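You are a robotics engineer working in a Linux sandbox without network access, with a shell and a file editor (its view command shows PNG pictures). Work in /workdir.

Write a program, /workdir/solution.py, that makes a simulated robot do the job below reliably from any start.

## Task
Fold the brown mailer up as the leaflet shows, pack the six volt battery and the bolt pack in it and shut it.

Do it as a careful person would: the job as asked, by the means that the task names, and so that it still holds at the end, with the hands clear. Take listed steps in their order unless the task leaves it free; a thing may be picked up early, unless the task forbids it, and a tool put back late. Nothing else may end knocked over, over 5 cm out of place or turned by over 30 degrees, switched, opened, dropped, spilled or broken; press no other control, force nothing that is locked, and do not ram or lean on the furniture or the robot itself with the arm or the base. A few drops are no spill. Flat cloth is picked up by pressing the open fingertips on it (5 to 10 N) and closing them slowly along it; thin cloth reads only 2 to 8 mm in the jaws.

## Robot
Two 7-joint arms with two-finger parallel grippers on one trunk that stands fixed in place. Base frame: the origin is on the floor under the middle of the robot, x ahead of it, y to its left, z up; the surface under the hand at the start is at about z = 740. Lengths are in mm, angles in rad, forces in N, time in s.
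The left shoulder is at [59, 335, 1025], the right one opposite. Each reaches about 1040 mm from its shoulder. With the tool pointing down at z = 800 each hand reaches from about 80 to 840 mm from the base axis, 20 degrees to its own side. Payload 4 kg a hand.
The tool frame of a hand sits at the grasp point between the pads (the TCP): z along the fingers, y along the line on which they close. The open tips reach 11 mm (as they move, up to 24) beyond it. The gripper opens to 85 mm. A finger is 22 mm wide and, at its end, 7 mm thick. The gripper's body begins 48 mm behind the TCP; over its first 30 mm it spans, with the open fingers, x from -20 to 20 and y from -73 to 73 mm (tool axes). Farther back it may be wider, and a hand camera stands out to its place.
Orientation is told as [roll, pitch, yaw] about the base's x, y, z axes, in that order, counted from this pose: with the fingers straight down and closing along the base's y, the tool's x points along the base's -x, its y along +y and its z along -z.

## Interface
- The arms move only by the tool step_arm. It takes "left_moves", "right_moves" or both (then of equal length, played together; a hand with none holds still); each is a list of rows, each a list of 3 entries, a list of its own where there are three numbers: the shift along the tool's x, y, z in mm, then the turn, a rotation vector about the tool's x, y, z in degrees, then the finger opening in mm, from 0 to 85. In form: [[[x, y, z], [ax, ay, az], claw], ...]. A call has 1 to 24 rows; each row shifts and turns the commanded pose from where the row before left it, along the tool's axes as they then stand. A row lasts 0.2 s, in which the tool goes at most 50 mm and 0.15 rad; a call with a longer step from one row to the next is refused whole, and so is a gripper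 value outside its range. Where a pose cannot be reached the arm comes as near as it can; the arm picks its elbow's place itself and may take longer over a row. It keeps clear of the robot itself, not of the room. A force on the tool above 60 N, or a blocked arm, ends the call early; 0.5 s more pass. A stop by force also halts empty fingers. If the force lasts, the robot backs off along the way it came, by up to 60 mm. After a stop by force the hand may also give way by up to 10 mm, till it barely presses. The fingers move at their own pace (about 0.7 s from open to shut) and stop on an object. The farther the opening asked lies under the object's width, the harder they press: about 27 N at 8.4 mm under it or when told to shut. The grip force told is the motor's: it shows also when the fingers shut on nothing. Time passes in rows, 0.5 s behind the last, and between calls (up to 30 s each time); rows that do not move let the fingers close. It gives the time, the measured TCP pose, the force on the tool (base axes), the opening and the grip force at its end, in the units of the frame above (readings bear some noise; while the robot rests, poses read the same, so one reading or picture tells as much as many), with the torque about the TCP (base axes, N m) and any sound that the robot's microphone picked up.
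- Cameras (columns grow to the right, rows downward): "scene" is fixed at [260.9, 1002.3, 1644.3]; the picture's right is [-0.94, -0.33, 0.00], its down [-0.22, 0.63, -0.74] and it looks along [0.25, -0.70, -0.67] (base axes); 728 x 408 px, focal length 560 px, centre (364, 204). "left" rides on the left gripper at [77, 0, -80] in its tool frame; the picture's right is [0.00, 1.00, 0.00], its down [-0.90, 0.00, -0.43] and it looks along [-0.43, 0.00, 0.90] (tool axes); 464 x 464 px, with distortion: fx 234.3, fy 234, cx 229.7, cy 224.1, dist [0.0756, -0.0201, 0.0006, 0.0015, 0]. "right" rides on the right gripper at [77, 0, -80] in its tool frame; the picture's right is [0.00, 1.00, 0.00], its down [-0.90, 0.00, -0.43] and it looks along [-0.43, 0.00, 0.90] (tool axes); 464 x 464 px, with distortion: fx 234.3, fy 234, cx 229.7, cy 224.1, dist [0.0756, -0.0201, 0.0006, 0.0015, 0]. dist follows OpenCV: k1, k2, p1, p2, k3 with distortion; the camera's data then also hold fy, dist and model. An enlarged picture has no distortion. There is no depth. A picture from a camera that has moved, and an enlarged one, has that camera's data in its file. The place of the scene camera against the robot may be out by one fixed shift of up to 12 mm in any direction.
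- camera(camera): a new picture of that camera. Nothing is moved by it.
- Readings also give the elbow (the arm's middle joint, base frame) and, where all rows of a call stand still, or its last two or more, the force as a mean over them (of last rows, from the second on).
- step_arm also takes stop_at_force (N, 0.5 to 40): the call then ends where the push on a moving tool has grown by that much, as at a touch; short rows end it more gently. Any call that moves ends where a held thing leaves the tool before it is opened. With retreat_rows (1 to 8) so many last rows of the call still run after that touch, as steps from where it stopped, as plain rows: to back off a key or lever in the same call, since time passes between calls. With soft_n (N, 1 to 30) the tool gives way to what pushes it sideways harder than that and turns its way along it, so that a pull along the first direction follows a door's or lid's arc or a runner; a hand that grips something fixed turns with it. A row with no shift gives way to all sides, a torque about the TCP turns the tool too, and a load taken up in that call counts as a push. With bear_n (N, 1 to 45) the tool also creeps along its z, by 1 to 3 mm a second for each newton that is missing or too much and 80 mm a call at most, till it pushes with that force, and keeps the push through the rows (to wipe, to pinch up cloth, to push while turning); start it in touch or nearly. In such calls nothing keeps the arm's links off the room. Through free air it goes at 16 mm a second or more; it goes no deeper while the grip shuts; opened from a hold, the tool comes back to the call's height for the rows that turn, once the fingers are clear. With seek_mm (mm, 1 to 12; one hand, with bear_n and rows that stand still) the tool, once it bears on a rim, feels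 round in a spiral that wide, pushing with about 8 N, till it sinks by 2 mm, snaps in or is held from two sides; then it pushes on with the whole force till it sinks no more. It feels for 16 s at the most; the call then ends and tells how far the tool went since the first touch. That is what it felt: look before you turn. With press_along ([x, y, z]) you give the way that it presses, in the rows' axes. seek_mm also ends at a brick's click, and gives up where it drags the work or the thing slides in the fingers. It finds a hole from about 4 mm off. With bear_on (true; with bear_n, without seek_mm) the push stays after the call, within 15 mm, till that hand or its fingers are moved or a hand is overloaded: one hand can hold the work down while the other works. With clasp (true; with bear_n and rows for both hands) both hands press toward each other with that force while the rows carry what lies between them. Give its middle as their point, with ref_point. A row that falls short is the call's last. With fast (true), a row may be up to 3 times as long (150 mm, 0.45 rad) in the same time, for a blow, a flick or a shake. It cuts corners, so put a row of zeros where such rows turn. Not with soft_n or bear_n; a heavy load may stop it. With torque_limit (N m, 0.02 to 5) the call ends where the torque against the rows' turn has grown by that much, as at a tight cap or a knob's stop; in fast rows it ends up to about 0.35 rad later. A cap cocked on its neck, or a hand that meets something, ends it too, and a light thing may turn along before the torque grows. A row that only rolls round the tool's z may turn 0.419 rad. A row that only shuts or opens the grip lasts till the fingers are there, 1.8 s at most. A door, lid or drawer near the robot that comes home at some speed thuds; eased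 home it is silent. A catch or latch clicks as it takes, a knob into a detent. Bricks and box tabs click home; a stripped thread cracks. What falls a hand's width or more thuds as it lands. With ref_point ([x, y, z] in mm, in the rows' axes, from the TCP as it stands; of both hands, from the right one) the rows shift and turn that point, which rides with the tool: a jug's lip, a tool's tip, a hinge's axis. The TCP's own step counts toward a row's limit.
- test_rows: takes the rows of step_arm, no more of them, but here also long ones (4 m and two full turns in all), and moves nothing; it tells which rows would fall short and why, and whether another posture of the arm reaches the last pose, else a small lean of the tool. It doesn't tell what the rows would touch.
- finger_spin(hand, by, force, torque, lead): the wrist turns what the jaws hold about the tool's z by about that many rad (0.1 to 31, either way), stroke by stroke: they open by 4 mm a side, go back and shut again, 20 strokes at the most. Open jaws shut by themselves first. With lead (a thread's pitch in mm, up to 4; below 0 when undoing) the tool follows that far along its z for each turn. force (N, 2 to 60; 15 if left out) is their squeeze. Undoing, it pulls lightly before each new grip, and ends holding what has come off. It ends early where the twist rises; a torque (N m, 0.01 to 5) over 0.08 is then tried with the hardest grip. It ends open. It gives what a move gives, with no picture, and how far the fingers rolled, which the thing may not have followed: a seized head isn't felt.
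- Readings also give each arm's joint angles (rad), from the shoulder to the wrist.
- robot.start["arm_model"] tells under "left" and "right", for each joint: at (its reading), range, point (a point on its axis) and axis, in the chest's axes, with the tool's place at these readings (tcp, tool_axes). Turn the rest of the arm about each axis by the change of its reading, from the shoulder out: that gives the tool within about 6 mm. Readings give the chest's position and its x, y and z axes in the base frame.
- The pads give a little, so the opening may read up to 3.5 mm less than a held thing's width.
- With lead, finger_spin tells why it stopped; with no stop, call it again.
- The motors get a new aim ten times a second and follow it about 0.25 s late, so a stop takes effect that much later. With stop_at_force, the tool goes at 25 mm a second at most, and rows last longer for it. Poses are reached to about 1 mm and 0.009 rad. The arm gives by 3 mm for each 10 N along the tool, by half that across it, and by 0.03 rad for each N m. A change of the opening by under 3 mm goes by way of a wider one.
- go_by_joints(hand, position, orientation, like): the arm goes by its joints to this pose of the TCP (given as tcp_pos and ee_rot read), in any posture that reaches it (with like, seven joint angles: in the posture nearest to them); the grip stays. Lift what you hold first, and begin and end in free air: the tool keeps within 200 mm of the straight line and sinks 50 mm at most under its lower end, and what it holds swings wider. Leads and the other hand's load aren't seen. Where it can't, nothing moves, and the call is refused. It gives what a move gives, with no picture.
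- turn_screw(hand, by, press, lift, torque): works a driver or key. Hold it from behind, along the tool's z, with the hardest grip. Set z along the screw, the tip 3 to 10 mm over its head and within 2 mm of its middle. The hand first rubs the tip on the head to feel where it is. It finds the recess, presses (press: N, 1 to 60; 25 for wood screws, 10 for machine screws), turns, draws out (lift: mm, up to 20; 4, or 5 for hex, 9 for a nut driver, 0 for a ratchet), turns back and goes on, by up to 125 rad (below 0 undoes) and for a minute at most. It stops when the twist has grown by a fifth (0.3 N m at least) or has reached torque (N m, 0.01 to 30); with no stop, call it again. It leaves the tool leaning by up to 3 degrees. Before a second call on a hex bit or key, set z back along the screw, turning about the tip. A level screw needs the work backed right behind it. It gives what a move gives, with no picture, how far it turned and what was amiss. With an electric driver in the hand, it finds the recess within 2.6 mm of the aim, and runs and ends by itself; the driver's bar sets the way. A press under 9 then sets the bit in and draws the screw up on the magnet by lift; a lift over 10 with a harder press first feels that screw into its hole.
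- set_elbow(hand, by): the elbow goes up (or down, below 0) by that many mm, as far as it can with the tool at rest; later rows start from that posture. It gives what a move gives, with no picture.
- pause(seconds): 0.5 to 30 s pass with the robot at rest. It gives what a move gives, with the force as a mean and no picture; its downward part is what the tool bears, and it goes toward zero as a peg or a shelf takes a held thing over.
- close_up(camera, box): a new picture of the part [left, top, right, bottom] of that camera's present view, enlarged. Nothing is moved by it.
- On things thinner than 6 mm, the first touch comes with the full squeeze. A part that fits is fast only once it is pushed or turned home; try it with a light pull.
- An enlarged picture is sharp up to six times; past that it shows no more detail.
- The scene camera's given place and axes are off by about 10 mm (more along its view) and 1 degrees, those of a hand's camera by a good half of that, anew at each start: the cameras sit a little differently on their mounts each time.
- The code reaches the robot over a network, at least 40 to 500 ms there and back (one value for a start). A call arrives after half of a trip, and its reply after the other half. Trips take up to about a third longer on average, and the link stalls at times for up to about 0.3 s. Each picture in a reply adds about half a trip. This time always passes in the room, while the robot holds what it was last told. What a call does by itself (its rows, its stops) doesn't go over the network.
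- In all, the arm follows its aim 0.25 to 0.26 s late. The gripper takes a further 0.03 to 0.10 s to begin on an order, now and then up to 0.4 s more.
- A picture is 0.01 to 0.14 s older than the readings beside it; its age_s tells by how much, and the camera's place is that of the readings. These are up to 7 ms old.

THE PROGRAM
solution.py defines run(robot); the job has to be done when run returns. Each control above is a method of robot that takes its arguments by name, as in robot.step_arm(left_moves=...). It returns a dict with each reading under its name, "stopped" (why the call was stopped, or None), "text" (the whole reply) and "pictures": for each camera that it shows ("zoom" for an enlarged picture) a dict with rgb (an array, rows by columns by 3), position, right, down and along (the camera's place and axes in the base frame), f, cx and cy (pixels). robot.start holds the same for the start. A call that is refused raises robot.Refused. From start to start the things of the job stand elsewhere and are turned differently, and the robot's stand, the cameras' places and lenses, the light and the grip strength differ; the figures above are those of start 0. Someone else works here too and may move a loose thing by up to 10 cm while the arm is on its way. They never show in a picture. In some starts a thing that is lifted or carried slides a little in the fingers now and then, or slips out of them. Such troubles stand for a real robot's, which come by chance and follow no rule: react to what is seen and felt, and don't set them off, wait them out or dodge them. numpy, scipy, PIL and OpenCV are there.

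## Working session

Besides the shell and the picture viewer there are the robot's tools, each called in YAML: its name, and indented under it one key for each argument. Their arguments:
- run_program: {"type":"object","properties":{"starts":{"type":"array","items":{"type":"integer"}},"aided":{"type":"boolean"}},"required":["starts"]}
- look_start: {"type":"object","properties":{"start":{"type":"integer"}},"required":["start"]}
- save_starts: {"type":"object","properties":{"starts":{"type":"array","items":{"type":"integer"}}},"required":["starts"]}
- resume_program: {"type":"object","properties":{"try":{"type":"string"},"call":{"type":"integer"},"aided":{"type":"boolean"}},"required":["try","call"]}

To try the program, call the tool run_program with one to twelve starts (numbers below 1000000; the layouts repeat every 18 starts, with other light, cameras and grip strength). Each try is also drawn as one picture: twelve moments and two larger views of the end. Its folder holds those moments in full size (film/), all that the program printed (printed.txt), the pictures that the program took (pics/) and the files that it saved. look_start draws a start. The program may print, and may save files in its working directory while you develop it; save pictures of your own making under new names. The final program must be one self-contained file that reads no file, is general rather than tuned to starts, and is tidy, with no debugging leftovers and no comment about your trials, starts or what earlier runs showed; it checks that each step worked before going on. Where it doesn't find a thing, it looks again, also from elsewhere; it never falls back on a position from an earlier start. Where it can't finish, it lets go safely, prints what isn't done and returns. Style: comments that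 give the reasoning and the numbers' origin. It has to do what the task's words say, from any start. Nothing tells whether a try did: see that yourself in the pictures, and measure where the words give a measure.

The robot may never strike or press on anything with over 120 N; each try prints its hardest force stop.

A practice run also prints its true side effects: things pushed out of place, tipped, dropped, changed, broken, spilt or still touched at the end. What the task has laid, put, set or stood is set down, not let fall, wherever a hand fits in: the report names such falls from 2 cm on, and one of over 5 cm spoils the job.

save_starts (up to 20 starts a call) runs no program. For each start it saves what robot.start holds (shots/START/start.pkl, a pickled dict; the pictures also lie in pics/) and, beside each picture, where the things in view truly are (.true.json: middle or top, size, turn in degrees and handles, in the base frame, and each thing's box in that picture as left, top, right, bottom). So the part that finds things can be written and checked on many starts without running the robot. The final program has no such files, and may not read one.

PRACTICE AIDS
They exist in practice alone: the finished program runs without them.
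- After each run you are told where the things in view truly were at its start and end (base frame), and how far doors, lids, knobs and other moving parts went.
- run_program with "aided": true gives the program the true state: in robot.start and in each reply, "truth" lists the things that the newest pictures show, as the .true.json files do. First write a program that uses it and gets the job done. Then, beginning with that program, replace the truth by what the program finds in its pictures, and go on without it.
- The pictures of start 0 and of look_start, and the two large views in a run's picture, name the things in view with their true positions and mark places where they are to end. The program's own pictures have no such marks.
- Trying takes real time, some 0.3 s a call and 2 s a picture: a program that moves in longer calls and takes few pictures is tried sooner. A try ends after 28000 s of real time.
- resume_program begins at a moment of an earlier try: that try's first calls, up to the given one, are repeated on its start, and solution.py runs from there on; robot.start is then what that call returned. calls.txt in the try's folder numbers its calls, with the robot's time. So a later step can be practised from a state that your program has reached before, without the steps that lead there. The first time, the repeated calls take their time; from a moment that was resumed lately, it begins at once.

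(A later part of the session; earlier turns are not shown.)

```bash
cd /workdir && cat src/e_job.py
```

```text
# ----------------------------------------------------------------------------
# The job. Each step begins and ends with free hands, skips what is done already
# and raises Failed if its result is not seen, felt or heard, so it can be repeated.
# ----------------------------------------------------------------------------

class Job(Arms):
    def __init__(self, robot):
        super().__init__(robot)
        # The mounting errors as the robot's description gives them, with room to spare.
        self.cameras = {h: Camera(NAME[h], vec(8, 8, 8, 0.6, 0.6, 0.6)) for h in NAME}
        self.cameras["scene"] = Camera("scene", vec(12, 12, 15, 1.2, 1.2, 1.2))
        self.scene = View(self.cameras["scene"], robot.start["pictures"]["scene"])
        self.mailer = Mailer()
        self.items = {LEFT: Thing("battery", "green", (97, 49, 24)),
                      RIGHT: Thing("bolt pack", "yellow", (66, 40, 18))}
        self.cells = self.free = self.far_edge = None
        self.locked = set()

    def at(self, pose, side=1):
        return self.mailer.frame.pose(pose, side)

    def work(self, hand, *way, **options):
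        """Takes a hand through poses at its own end of the mailer."""
        return self.go(hand, *[self.at(pose, hand) for pose in way], **options)

    def rise(self, hand, by, opening=None):
        self.go(hand, shifted(self.aim[hand], by * Z, opening))

    def press(self, hand, pose, newtons):
        """Comes down on the card at a pose that just touches it, and bears on it."""
        self.go(hand, shifted(pose, 25 * Z), shifted(pose, 2 * Z))
        self.bear(hand, newtons, rows=7)

    def pinch(self, hand, way, thickness):
        """Brings the open fingers round some card and shuts them on it."""
        if self.work(hand, *way, stop_at_force=8):
            raise Failed("the fingers met something on their way")
        if not 0.45 * thickness < self.grip(hand, 0) < thickness + 4:
            raise Failed("the fingers missed the card")

    def let_go(self, hand):
        """Frees a hand and draws it back along its fingers, then up over the walls."""
        if self.carrying == hand:
            self.put_back(hand)
        self.settle(hand)
        if self.aim[hand][2] == 0 and self.gap(hand) > 1.2:
            self.grip(hand, min(85, self.gap(hand) + 32))
            self.settle(hand)
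        if self.tip(hand)[2] < TABLE + 190 or np.linalg.norm((self.tip(hand) - self.mailer.frame.origin)[:2]) < 170:
            clear = backed(self.aim[hand], 90)
            self.go(hand, clear, shifted(clear, max(0, TABLE + 160 - clear[0][2]) * Z))

    # ---- looking ----

    def viewpoint(self, hand, ahead, out, up, lean):
        tip = self.mailer.frame.origin + vec(ahead, -hand * out, up)
        return tip_at(tip, rot(X, hand * lean) @ DOWN, 60)

    def watch(self, hand):
        self.travel({hand: self.viewpoint(hand, *VIEWPOINTS[0])})

    def hand_view(self, hand):
        name = NAME[hand]
        return View(self.cameras[hand], self.robot.camera(camera=name)["pictures"][name])

    def scene_view(self, points, margin):
        pixels = self.scene.project(points)[0]
        box = np.clip([pixels.min(axis=0) - margin, pixels.max(axis=0) + margin], 0, self.scene.size)
        picture = self.robot.close_up(camera="scene", box=box.astype(int).ravel().tolist())["pictures"]["zoom"]
        return View(self.cameras["scene"], picture)

    def views(self, solids):
        return [self.hand_view(h) for h in NAME] + [self.scene_view(np.vstack(solids), 20)]

    def look(self, *doubts):
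        """Updates the mailer from new pictures. A doubt maps creases to the angles they may have."""
        mailer, state, known = self.mailer, self.mailer.state, dict(self.mailer.state)
        spread = dict.fromkeys(PANELS, 3) | {"x": 10, "y": 10, "yaw": 5, "base": 0.01}
        spread |= {crease: 12 for doubt in doubts for crease in doubt}
        spread |= {(name, h): 0.5 for name in SIDE for h in self.locked}
        views = self.views(mailer.solids(state))
        for moved in (False, True):
            if moved:
                # A slide may leave the flat blank anywhere; else it is moved by 100 at the most.
                shift, turn = (260, 180) if state["front"] < 8 else (130, 48)
                near, turns = np.linspace(-shift, shift, 33), np.linspace(-turn, turn, 37)
                search(mailer, views, state["x"] + near, state["y"] + near, state["yaw"] + turns)
                fit(mailer, views, ROUGHLY, gates=WIDE_GATES)
            for doubt in doubts:
                # A flap that is hidden keeps its expected angle: each degree off costs 8 pixels.
                guesses = [{}] + [dict(zip(doubt, angles)) for angles in product(*doubt.values())]
                state.update(max(guesses, key=lambda guess: support(mailer, views, state | guess)
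                                 - 8 * sum(abs(angle - state[crease]) for crease, angle in guess.items())))
            fit(mailer, views, spread)
            if misfit(mailer, views) < 0.02:
                return state
            state.update(known)
        raise Failed("the mailer does not look as expected")

    def all_doubts(self):
        doubts = [{"front": range(0, 120, 10)}, {"back": range(0, 120, 10)}, LID_DOUBT]
        for h in NAME:
            if self.mailer.state["wing", h] < 75 or self.mailer.state["lid"] < 15:
                doubts.append({("wing", h): FLAP_ANGLES})
            if h not in self.locked:
                doubts += [side_doubt(h)] + [{(ear, h): FLAP_ANGLES} for ear in EAR_WAYS]
        return doubts

    def inspect(self, *doubts, first=VIEWPOINTS[0]):
        """Lets go and looks, if need be from other places too."""
        for h in NAME:
            self.let_go(h)
        for place in (first, *VIEWPOINTS):
            self.travel({h: self.viewpoint(h, *place) for h in NAME})
            try:
                return self.look(*doubts)
            except Failed:
                doubts = self.all_doubts()
        raise Failed("the mailer was not found again")

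    def survey(self):
        """Finds everything, and with the flat blank as a target the cameras' mounting errors.

        Pictures from opposite sides tell a camera's error from the blank's place."""
        blank, views = self.mailer, []
        for h in NAME:
            self.repose(h, (vec(450, -h * 260, 1120), DOWN))
        for x, y, z, yaw in ((470, 210, 1060, 180), (450, 240, 1090, 90), (450, 260, 1120, 0)):
            self.travel({h: (vec(x, -h * y, z), rot(Z, -h * yaw) @ DOWN, 85) for h in NAME})
            views += [self.hand_view(h) for h in NAME]
        views.append(self.scene_view(prism(rectangle(200, 800, -300, 300), TABLE, TABLE), 0))
        search(blank, views[-3:], range(250, 780, 16), range(-300, 301, 16), range(0, 360, 10))
        fit(blank, views, ROUGHLY, gates=WIDE_GATES)
        fit(blank, views, ROUGHLY, list(self.cameras.values()))
        if max(misfit(blank, [view], 0) for view in views[:-1]) > 0.04 or misfit(blank, views) > 0.02:
            raise Failed("the flat mailer was not found")
        for h, item in self.items.items():
            if not place_item(item, views[-3:], *WHOLE_TABLE):
                self.find(h)
        # Each item is handled by the hand on its side.
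        self.items = dict(zip((RIGHT, LEFT), sorted(self.items.values(), key=lambda item: item.state["y"])))
        self.map_table(views)

    def map_table(self, views):
        """Notes the free table and the foot of the leaflet's stand."""
        self.cells = np.moveaxis(np.mgrid[100:900:5, -640:640:5, TABLE:TABLE + 1][..., 0], 0, 2)
        free = np.any([view.sample(view.table | np.any(list(view.mask.values()), axis=0), self.cells)
                       for view in views], axis=0)
        # Closing takes out the dark rims and labels of the things themselves.
        self.free = cv2.morphologyEx(np.uint8(free), cv2.MORPH_CLOSE, np.ones((3, 3), np.uint8)) > 0
        for item in self.items.values():
            self.free |= np.linalg.norm(self.cells - item.frame.origin, axis=2) < 60
        x, middle = self.cells[:, 0, 0], self.free[:, abs(self.cells[0, :, 1]) < 300].mean(axis=1)
        near_edge = x[np.argmax(middle > 0.8)]
        self.far_edge = x[np.argmax((middle < 0.85) & (x > near_edge + 300) | (x == x[-1]))]

    # ---- the two things to pack ----

    def hand_for(self, name):
        return next(hand for hand, item in self.items.items() if item.name == name)

    def grasp_pose(self, hand, lean):
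        """Across the item's width, the tips 6 over the table and so clear of the flat card."""
        item, box = self.items[hand], self.mailer.frame
        yaw = -hand * ((15 - hand * item.frame.yaw) % 180 - 15)
        point, R = item.frame.origin + 6 * Z, rot(Z, yaw) @ rot(Y, -lean) @ DOWN
        if self.over_box(point):
            # The knuckles would land on the side wall, so the hand leans away from it.
            x = box.local(point)[0]
            point, R = point + 6 * Z, rot(box.R @ Y, 12 * np.sign(x * (abs(x) - 90))) @ R
        return tip_at(point, R, item.size[1])

    def find(self, hand):
        """Looks for the hand's item round its last place, then over the whole table."""
        item, near = self.items[hand], np.arange(-120, 121, 8)
        item.state.update(z=0, pitch=0)
        xs, ys = item.state["x"] + near, item.state["y"] + near
        views = [self.hand_view(hand)]
        for high in ((450, 300), (450, 120), None):
            if place_item(item, views, xs, ys):
                return
            if high:
                self.rise(hand, max(0, 1020 - self.aim[hand][0][2]))
                self.travel({hand: (vec(high[0], -hand * high[1], 1100), DOWN, 85)})
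                xs, ys = WHOLE_TABLE
                views = self.views([prism(rectangle(xs[0], xs[-1], ys[0], ys[-1]), TABLE, TABLE)])
        raise Failed(f"the {item.name} was not found")

    def holds(self, hand):
        return abs(self.gap(hand) - self.items[hand].size[1]) < 7

    def pick(self, hand, lean):
        item = self.items[hand]
        for attempt in range(6):
            # At the box the hand stays higher, and opens less for want of room.
            walls, room = (38, 16) if self.over_box(item.frame.origin) else (0, 28)
            hover = backed(self.grasp_pose(hand, lean), 55 + walls, 85)
            self.travel({hand: shifted(hover, 70 * Z)})
            self.go(hand, hover)
            self.find(hand)
            grasp = self.grasp_pose(hand, lean)
            if np.linalg.norm(backed(grasp, 55 + walls)[0] - self.aim[hand][0]) > 15:
                continue
            self.travel({hand: backed(grasp, 38 + walls, item.size[1] + room)})
            if not self.go(hand, backed(grasp, 0, item.size[1] + room), stop_at_force=8):
                self.grip(hand, 0)
                if self.holds(hand):
                    self.carrying = hand
                    return
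                self.grip(hand, item.size[1] + room)
            self.go(hand, backed(self.aim[hand], 60 + walls))
        raise Failed(f"the {item.name} could not be gripped")

    def release(self, hand, room):
        item, tip = self.items[hand], self.tip(hand)
        item.state.update(x=tip[0], y=tip[1])
        self.carrying = None
        self.grip(hand, item.size[1] + room)

    def set_down(self, hand):
        """Lowers the item, if it is still held, until it bears on something, and opens."""
        if self.holds(hand):
            self.go(hand, shifted(self.aim[hand], (TABLE + 4 - self.tip(hand)[2]) * Z), stop_at_force=3)
        self.release(hand, 12)

    def over_box(self, point):
        return self.locked and np.all(abs(self.mailer.frame.local(point)[:2]) < (170, 110))

    def put_back(self, hand):
        """Sets down what the hand carries, beside the box rather than on it."""
        if self.holds(hand) and self.over_box(self.tip(hand)):
            self.rise(hand, max(0, TABLE + 100 - self.tip(hand)[2]))
            self.work(hand, carried(self.items[hand], (240, -10, 100)), carried(self.items[hand], (240, -10, 25)))
        self.set_down(hand)

    def parking_place(self, hand):
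        """The nearest free spot beyond the 251 that the blank sweeps as it turns."""
        room = cv2.distanceTransform(np.uint8(self.free), cv2.DIST_L2, 5) * 5
        spots = self.cells[(room > 75) & (-hand * self.cells[..., 1] > 420) & (self.cells[..., 0] < 620)]
        spots = spots[np.linalg.norm(spots - self.mailer.frame.point(CENTRE), axis=1) > 325]
        if not len(spots):
            raise Failed(f"no room to put the {self.items[hand].name} aside")
        return spots[np.linalg.norm(spots - self.items[hand].frame.origin, axis=1).argmin()]

    def put_aside(self, hand):
        """Carries an item just over the card to where the folding doesn't reach."""
        item, spot = self.items[hand], self.parking_place(hand)
        if np.linalg.norm(spot - item.frame.origin) < 30:
            return
        self.pick(hand, 0)
        self.rise(hand, 10)
        self.travel({hand: shifted(tip_at(spot + 16 * Z, rot(Z, -hand * 20) @ DOWN, item.size[1]), 0, opening=0)})
        self.set_down(hand)
        self.rise(hand, 90, 85)
        self.find(hand)
        if np.linalg.norm(spot - item.frame.origin) > 30:
            raise Failed(f"the {item.name} is not where it was put")

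    # ---- placing the mailer ----

    def lay(self, goal):
        """Brings the mailer to a frame, unless it is near enough."""
        for attempt in range(6):
            frame = self.mailer.frame
            x, y, yaw = goal.xyt - frame.xyt
            if abs(x) < 25 and abs(y) < 85 and abs(wrap(yaw)) < 8:
                return
            if self.mailer.state["front"] > 60:
                self.drag(goal)
            elif self.mailer.state["front"] < 8:
                self.slide(goal)
            else:
                return
            self.inspect()
        raise Failed("the mailer could not be turned")

    def lay_across(self):
        """With the front wall to the left, each hand meets one long wall from its own side."""
        self.lay(Frame(min(480, self.far_edge - 275), 44, 180))

    def lay_facing(self):
        """With the front wall to the robot, each hand has one end of the box."""
        self.lay(Frame(min(470, self.far_edge - 240), 0, -90))

    def stroke(self, goal):
        """The best way to slide the flat blank toward a frame: its notches, turn and centre at the end.

        Card slips under a fingertip as easily as on the table, so it is caged by two opposite notches."""
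        frame, strokes = self.mailer.frame, []
        for pair, aside in product(NOTCH_PAIRS, (0, -35, 35, -70, 70)):
            notches = dict(zip((RIGHT, LEFT), sorted(pair, key=lambda notch: frame.point(notch[0])[1])))
            line = frame.R @ (notches[LEFT][0] - notches[RIGHT][0])
            slant = np.degrees(np.arctan2(-line[0], line[1]))
            # The line between the hands stays within 55 degrees of the shoulders'.
< truncated lines 297-436 >
... far inner wall is the only flat card that the folding lid never sweeps.
        self.go(LEFT, backed(self.aim[LEFT], 60),
                *[self.at(tip_at(p, pinch, 72)) for p in ((-60, -90, 130), (-202, 0, 130), (-202, 0, 40))])
        self.press(LEFT, self.at(tip_at((-202, 0, 3), pinch, 72)), 35)
        fold((35, 165, 85), (50, 150, 85), (65, 120, 80), (80, 90, 75), (90, 57, 70), (105, 57, 65),
             (120, 57, 65), (135, 57, 65), step=25)
        # From here on the push itself keeps the base flat, so it can be seen how far it has slid.
        state.update(back=125, front=75)
        self.look({"back": range(80, 150, 5)})
        fold(*[(angle, 57, 65) for angle in (140, 147, 153, 158)])
        state.update(back=150)
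        self.look({"back": range(120, 160, 5)})
        self.pause(25)
        fold(*[(angle, 57, 70) for angle in range(140, 69, -10)])
        self.go(RIGHT, shifted(self.aim[RIGHT], self.mailer.frame.R @ vec(0, 100, 30)))
        state.update(back=85)
        if self.inspect({"back": range(0, 120, 5)})["back"] < 70:
            raise Failed("the back wall does not stay up")

    # ---- ears and sides ----

    def fold_ears(self, hand):
        state = self.mailer.state
        ears = [ear for ear in EAR_WAYS if state[ear, hand] < 60]
        if not ears:
            return
        self.lay_facing()
        self.hold(-hand)
        for ear in ears:
            turn, z, leans = EAR_WAYS[ear]
            way = [behind_flap(vec(90, 54 * turn, z), turn, angle, 35, rot(X, front) @ rot(Y, out) @ UPRIGHT)
                   for angle, out, front in leans]
            # The finger comes in wide of the ear's end, which swings out with ear and wall.
            wide = turn * Y * max(5, 50 * sin(-state[ear, hand]) + 45 * cos(state[ear.split()[0]]) - 10)
            self.work(hand, shifted(backed(way[0], 110), wide), shifted(way[0], wide))
            self.work(hand, *way, step=20)
            self.pause(8)
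            middle = vec(35, 0, way[-1][0][2] + 5)
            self.work(hand, (middle, way[-1][1], 0), (middle + vec(0, -20, 110), UPRIGHT, 0))
            state[ear, hand] = 92
        self.watch(hand)
        self.inspect(*[{(ear, hand): FLAP_ANGLES} for ear in ears])
        if min(state[ear, hand] for ear in ears) < 60:
            raise Failed("an ear does not stay in")

    def right_back_wall(self, hand):
        """Pushes the lid upright by its wing; folding the ears has tipped it back."""
        behind = 90 + 140 / np.tan(np.radians(self.mailer.state["back"]))
        self.work(hand, *[tip_at(p, FROM_SIDE) for p in ((185, 0, 150), (185, behind, 140), (120, behind, 140))])
        self.work(hand, tip_at((120, 58, 140), FROM_SIDE), step=15)
        self.work(hand, *[tip_at(p, FROM_SIDE) for p in ((120, 80, 140), (200, 80, 140), (200, 0, 150))])

    def raise_side(self, hand):
        """The other hand tips the box until a finger fits under the side, which is then stood up."""
        frame, state, held, crease = self.mailer.frame, self.mailer.state, self.aim[-hand], vec(93.3, 0, 1.5)
        # Once the side is bent at its top, only the outer wall (68 long) gives a hold.
        radius = 120 if state["top", hand] + state["inner", hand] < 30 else 58
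        self.work(hand, *[tip_at(p, FROM_SIDE) for p in ((215, 0, 170), (265, 0, 60), (255, 0, 14))])
        self.go(-hand, turned(held, frame.point(-94 * hand * X), frame.R @ Y, -11 * hand))
        self.work(hand, tip_at((92 + radius, 0, 14), FROM_SIDE))
        self.move({hand: [self.at(behind_wall(crease, -X, 22, radius, FROM_SIDE), hand)], -hand: [held]})
        self.bear(-hand, 12)
        state["outer", hand] = 20
        if self.look({("outer", hand): range(0, 40, 4)})["outer", hand] < 8:
            raise Failed("the finger did not get under the side")
        self.work(hand, *[behind_wall(crease, -X, a, radius, FROM_SIDE) for a in (35, 50, 65, 80)],
                  *[behind_inner_wall(a, 50) for a in range(0, 111, 15)], step=20)
        self.work(hand, behind_inner_wall(75, 55), behind_inner_wall(45, 55), tip_at((170, 0, 120), FROM_SIDE))
        state.update({("outer", hand): 48, ("top", hand): 45, ("inner", hand): 5})

    def lock_side(self, hand):
        """Rolls the inner wall over the ears between open fingers and pushes its tabs into their slots."""
        self.work(hand, shifted(astride_side(60), 85 * X), still=2)
        if self.look(side_doubt(hand))["outer", hand] < 30:
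            raise Failed("the side does not stand up")
        self.work(hand, astride_side(60), step=20)
        self.bear(-hand, 28)
        self.work(hand, *[astride_side(a) for a in range(75, 151, 15)], step=20)
        self.mailer.state.update({(name, hand): 90 for name in SIDE})
        # The tabs meet the floor early; rising fingers lift them along it.
        for opening, z in ((26, 18), (22, 21), (18, 25), (14, 30)):
            pinch = tip_at((95 - opening / 2, -5, z), UPRIGHT, opening)
            self.work(hand, pinch)
        # A tab fits its slot over 1.3 mm only, and shutting fingers would whisk it past. So they rock
        # about the outer pad's upper end, and sink meanwhile to draw the wall down when it can go.
        for part in np.split(np.linspace((2, 0), (16, 18), 24), 6):
            self.work(hand, *[shifted(turned(pinch, vec(95, 0, 66), Y, -angle), -drop * Z) for angle, drop in part])
        self.grip(hand, 40)
        self.work(hand, tip_at((90, 0, 100), UPRIGHT, 40))
        self.work(hand, tip_at((89, 0, 90), UPRIGHT), tip_at((89, 0, 76), UPRIGHT))
        self.bear(hand, 20, rows=6, stay=False)

    def fold_side(self, hand):
        state = self.mailer.state
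        self.fold_ears(hand)
        self.lay_facing()
        self.hold(-hand)
        if state["back"] < 85:
            self.right_back_wall(hand)
        if state["outer", hand] < 35:
            self.raise_side(hand)
        self.lock_side(hand)
        self.inspect(side_doubt(hand))
        if not self.clicks or state["outer", hand] < 80:
            raise Failed("the tabs did not click home")
        self.clicks = 0
        self.locked.add(hand)
        state.update({(name, hand): 90 for name in SIDE})

    # ---- packing ----

    def slip(self, hand):
        """How far the held item sits toward the lid from the fingers' middle, and how it has tipped."""
        item, tip, frame = self.items[hand], self.tip(hand), self.mailer.frame
        item.state.update(x=tip[0], y=tip[1], z=tip[2] - TABLE - 6, yaw=frame.yaw + 90, pitch=0)
        fit(item, [self.hand_view(hand)], {"x": 10, "y": 1, "z": 3, "pitch": 8}, gates=(30, 20, 14, 10, 7, 5, 4, 3))
        return frame.local(item.frame.origin)[1] - frame.local(tip)[1], item.state["pitch"]

    def lies_inside(self, hand):
        """Whether the item is seen on the box's floor, clear of the tuck flap and the wings."""
        # From here, over the lid, the camera looks down the inside of the front wall.
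        self.work(hand, tip_at((25, -25, 260), UPRIGHT, 85), tip_at((25, 40, 260), UPRIGHT, 85))
        views = [self.hand_view(hand)]
        self.watch(hand)
        self.look()
        item, frame = self.items[hand], self.mailer.frame
        last = item.size, dict(item.state)
        item.state.update(z=3, pitch=0)
        x, y, _ = frame.xyt
        if not place_item(item, views, x + np.arange(-32, 33, 4), y + np.arange(-64, 65, 4)):
            item.size, item.state = last
            return False
        corners = frame.local(item.solids(item.state)[0])
        return corners[:, 1].min() > -49.5 and abs(corners[:, 0]).max() < 78

    def pack(self, hand):
        """Lays an item across the box, against the back wall so that the tuck flap has room.

        The hand leans away from the lid and from the near side wall."""
        item = self.items[hand]
        x, lean = PLACES[item.name]
        if self.over_box(item.frame.origin) and self.lies_inside(hand):
            return
        self.lay_facing()
        self.pick(hand, PACK_LEAN)
        # It is carried low for as long as may be, so that a slip would do no harm.
        if self.over_box(self.tip(hand)):
            self.rise(hand, 94)
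        else:
            self.rise(hand, 12)
            self.travel({hand: self.at(carried(item, (215, 0, 18)), hand)})
        self.travel({hand: self.at(carried(item, (200, -10, 100)), hand)})
        self.look()
        off, pitch = self.slip(hand)
        if abs(off) > 15 or abs(pitch) > 10:
            raise Failed(f"the {item.name} has slid in the fingers")
        y, z = 1 - off, 9 + sin(lean) * item.size[1] / 2
        self.work(hand, *[carried(item, p, lean) for p in ((x, y - 10, 100), (x, y, 88))])
        self.work(hand, *[carried(item, p, lean) for p in ((x, y, z + 12), (x, y + 7, z + 6), (x, y + 7, z - 4))],
                  stop_at_force=3)
        if self.tip(hand)[2] - TABLE > z + 10 or not self.holds(hand):
            raise Failed(f"the {item.name} did not reach the floor of the box")
        self.release(hand, 8)
        self.settle(hand)
        self.go(hand, backed(self.aim[hand], 130))
        if not self.lies_inside(hand):
            raise Failed(f"the {item.name} does not lie well in the box")

    # ---- the lid ----

    def fold_wing(self, hand):
        state = self.mailer.state
        if state["wing", hand] > 75:
            return
        way = [behind_flap(vec(82, y, 115), 1, angle, 38, rot(X, front) @ rot(Y, out) @ UPRIGHT)
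               for angle, out, front, y in WING_WAY]
        self.lay_facing()
        self.hold(-hand, 30)
        self.bear(-hand, 20)
        self.work(hand, (vec(215, 0, 170), way[0][1], 0), backed(way[0], 70), way[0])
        self.work(hand, *way, step=20)
        self.pause(4)
        self.work(hand, (vec(25, 20, way[-1][0][2] + 5), way[-1][1], 0), (vec(20, -50, 220), UPRIGHT, 0))
        state["wing", hand] = 92
        self.watch(hand)
        if self.inspect({("wing", hand): FLAP_ANGLES})["wing", hand] < 75:
            raise Failed("the wing does not stay in")

    def lower_lid(self):
        """Bends the tuck flap by its end, lowers the lid with it and hands both to the left hand.

        The pinch ends at 96 degrees, where its inner finger meets the wing."""
        state = self.mailer.state
        self.travel({RIGHT: self.at(shifted(tuck_pinch(state["lid"], state["tuck"], 40), 110 * X))})
        self.look({crease: np.arange(-10, 11, 5) + state[crease] for crease in ("lid", "tuck")})
        start = vec(state["lid"], state["tuck"])
        self.work(RIGHT, shifted(tuck_pinch(*start, 40), 35 * X))
        self.pinch(RIGHT, [tuck_pinch(*start, 40)], 3)
        self.work(RIGHT, *[tuck_pinch(*angles) for angles in np.linspace(start, (50, 96), 20)])
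        state.update(lid=50, tuck=94)
        self.look({"lid": range(30, 70, 5)})
        self.travel({LEFT: self.at(shifted(astride_lid(50, 94, 16), 110 * Z), LEFT)})
        self.work(LEFT, astride_lid(50, 94, 16))
        self.work(LEFT, astride_lid(50, 94))
        self.grip(RIGHT, 14)
        self.go(RIGHT, backed(self.aim[RIGHT], 60), shifted(backed(self.aim[RIGHT], 130, 0), 50 * Z))

    def tuck_in(self):
        """Squeezes the flap on until its edge is inside the front wall, and lowers the lid behind it.

        With a lid of 105 and a flap of 61 that takes 107 degrees. The push is more than
        the box's friction on the table, so the right hand holds it down."""
        self.travel({RIGHT: self.at(shifted(ON_RIM, vec(90, 0, 90)))})
        self.look({"lid": range(40, 70, 5), "tuck": range(60, 110, 10)})
        self.press(RIGHT, self.at(ON_RIM), 25)
        self.look()
        self.work(LEFT, astride_lid(50, 102))
        self.work(LEFT, astride_lid(50, 116), still=2)
        for lid in range(53, 69, 3):
            self.work(LEFT, astride_lid(lid, 116))
        self.mailer.state.update(lid=68, tuck=105)

    def tucked(self):
        """Outside the box the flap springs out far, so its edge tells."""
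        _, y, z = on_tuck(self.mailer.state["lid"], self.mailer.state["tuck"], 61)
        return y > -68 and z < 68

    def shut(self):
        state, opening = self.mailer.state, astride_lid(50, 116)[2]
        if state["lid"] < 20:
            self.lay_facing()
        if self.tucked():
            self.travel({LEFT: self.at(shifted(closing_lid(state["lid"], opening), 70 * Z), LEFT)})
        else:
            self.lower_lid()
            self.tuck_in()
        for lid in np.linspace(min(state["lid"], 88), 90, 6):
            self.work(LEFT, closing_lid(lid, opening), step=8)
        self.bear(LEFT, 8, rows=6)
        # Held down for a while, the lid's crease loses some of its spring.
        self.pause(20)
        self.rise(LEFT, 8)
        self.pause(5)
        state.update(lid=90, tuck=90)
        # Only from low down does a lid that stands ajar show over the side walls.
        if self.inspect(LID_DOUBT, first=LOW_VIEWPOINT)["lid"] < 84:
            raise Failed("the lid does not stay shut")

    def steps(self):
        return [("finding the things", self.survey),
                ("putting the battery aside", lambda: self.put_aside(self.hand_for("battery"))),
                ("putting the bolt pack aside", lambda: self.put_aside(self.hand_for("bolt pack"))),
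                ("folding the front wall", self.fold_front),
                ("folding the back wall", self.fold_back),
                ("folding the right ears", lambda: self.fold_ears(RIGHT)),
                ("folding the left ears", lambda: self.fold_ears(LEFT)),
                ("locking the left side", lambda: self.fold_side(LEFT)),
                ("locking the right side", lambda: self.fold_side(RIGHT)),
                ("packing the battery", lambda: self.pack(self.hand_for("battery"))),
                ("packing the bolt pack", lambda: self.pack(self.hand_for("bolt pack"))),
                ("folding the left wing", lambda: self.fold_wing(LEFT)),
                ("folding the right wing", lambda: self.fold_wing(RIGHT)),
                ("shutting the lid", self.shut)]

    def recover(self):
        """After a failed step: frees the hands and finds out how the mailer is now."""
        try:
            if self.free is not None:
                self.inspect(*self.all_doubts())
        except Exception as why:
            print(f"while letting go: {why}")

    def complete(self, name, step):
        """Tries a step until it works. Whatever stops it, the hands are freed afterwards."""
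        for attempt in range(5):
            try:
                step()
                return True
            except Exception as why:
                print(f"{name}: {why}")
                self.recover()
        return False


def run(robot):
    job = Job(robot)
    steps = job.steps()
    for done, (name, step) in enumerate(steps):
        if not job.complete(name, step):
            print("Not done: " + ", ".join(name for name, _ in steps[done:]) + ".")
            return
    print("The mailer is folded, packed and shut.")
```

```bash
cd /workdir && ls runs | tail -15; ls runs/057_start1025/pics | head -80 | tr '\n' ' '; cat runs/057_start1025/printed.txt | head -40; python3 dev/sv.py 057_start1010 057_start1025
```

```text
055_start142
055_start143
056_start129
057_start1008
057_start1009
057_start1010
057_start1011
057_start1015
057_start1016
057_start1017
057_start1019
057_start1020
057_start1021
057_start1024
057_start1025
000_left.json 000_left.png 000_right.json 000_right.png 000_scene.json 000_scene.png 005_left.json 005_left.png 006_right.json 006_right.png 008_left.json 008_left.png 009_right.json 009_right.png 012_left.json 012_left.png 013_right.json 013_right.png 014_zoom.json 014_zoom.png 019_left.json 019_left.png 020_right.json 020_right.png 022_left.json 022_left.png 023_right.json 023_right.png 026_left.json 026_left.png 027_right.json 027_right.png 028_zoom.json 028_zoom.png 032_left.json 032_left.png 043_left.json 043_left.png 047_right.json 047_right.png 050_right.json 050_right.png 061_right.json 061_right.png 066_left.json 066_left.png 067_right.json 067_right.png 068_zoom.json 068_zoom.png 071_left.json 071_left.png 072_right.json 072_right.png 073_zoom.json 073_zoom.png 076_left.json 076_left.png 077_right.json 077_right.png 078_zoom.json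 078_zoom.png 090_left.json 090_left.png 091_right.json 091_right.png 092_zoom.json 092_zoom.png 102_left.json 102_left.png 103_right.json 103_right.png 104_zoom.json 104_zoom.png 107_left.json 107_left.png 108_right.json 108_right.png 109_zoom.json 109_zoom.png finding the things: the flat mailer was not found
folding the right ears: the mailer was not found again
while letting go: the mailer was not found again
folding the right ears: the mailer does not look as expected
while letting go: the mailer was not found again
folding the right ears: the mailer does not look as expected
while letting go: the mailer was not found again
folding the right ears: the mailer does not look as expected
while letting go: the mailer was not found again
folding the right ears: the mailer does not look as expected
while letting go: the mailer was not found again
Not done: folding the right ears, folding the left ears, locking the left side, locking the right side, packing the battery, packing the bolt pack, folding the left wing, folding the right wing, shutting the lid.
057_start1010 [554. -44. 210.] [552.92 -24.99 209.65] [0.   0.   0.   0.   0.   0.   0.24] 0.036 [-0.1   0.03] [-0.07  0.06] [-0.07  0.06]
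057_start1025 [538. -60. 240.] [526.56 -59.02 242.51] [0.   0.   0.   0.   0.   0.   0.19] 0.041 [-0.05  0.04] [-0.03  0.03] [-0.05  0.04]
```

View /workdir/tmp/sv.jpg

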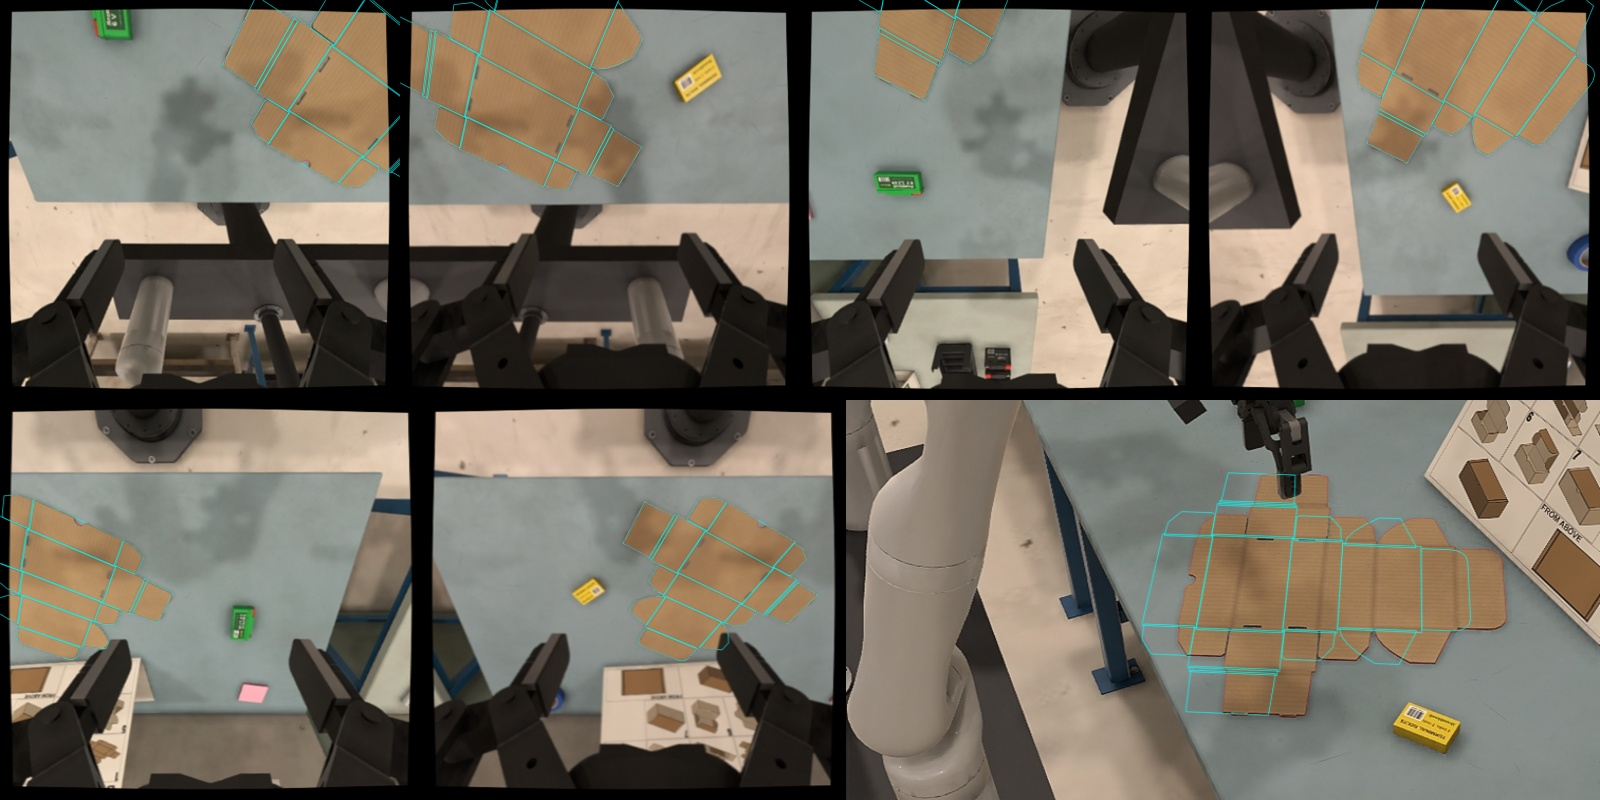

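```bash
cd /workdir && cat tmp/f3.py; python3 - <<'E'
import cv2, numpy as np
a=[cv2.imread(f'runs/{r}/pics/{n}.png') for r in ('057_start1010','057_start1025') for n in ('000_scene','014_zoom')]
print([i.shape for i in a])
a=[cv2.resize(i,(728,408)) for i in a]
cv2.imwrite('tmp/v.png',np.vstack([np.hstack(a[:2]),np.hstack(a[2:])]))
E
```

```text
import sys; sys.argv=['x']
exec(open('/workdir/dev/sv.py').read().split("if __name__ == '__main__':\n    for r")[0])
views,blank=go('053_start120')
cam=views[1].camera
p=load('/workdir/runs/053_start120/pics/380_right.png'); v=View(cam,p)
im=np.zeros((464,464,3),np.uint8); im[v.table]=(90,60,0); im[v.mask['card']]=(0,80,160); im[v.mask['yellow']]=(0,255,255); im[v.mask['green']]=(0,255,0)
for c in ('yellow','green'):
    for u,w in v.border(c)[0]: im[int(w+.5),int(u+.5)]=(255,0,255)
K = np.array([[v.f[0], 0, v.c[0]], [0, v.f[1], v.c[1]], [0, 0, 1]]); o=cv2.undistort(p['rgb'],K,np.array(p['dist']))
cv2.imwrite('/workdir/tmp/v.png',np.hstack([cv2.resize(a[85:215,150:350],(800,520),interpolation=0) for a in (im,np.clip(o[...,::-1]*2.,0,255).astype('u1'))]))
h=v.hue-cam.table_hue
print(o[150,183:240:3].T); print(h[150,183:240:3].T)
print(o[105:130:2,210].T); print(h[105:130:2,210].T)
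[(408, 728, 3), (408, 728, 3), (408, 728, 3), (408, 728, 3)]
```

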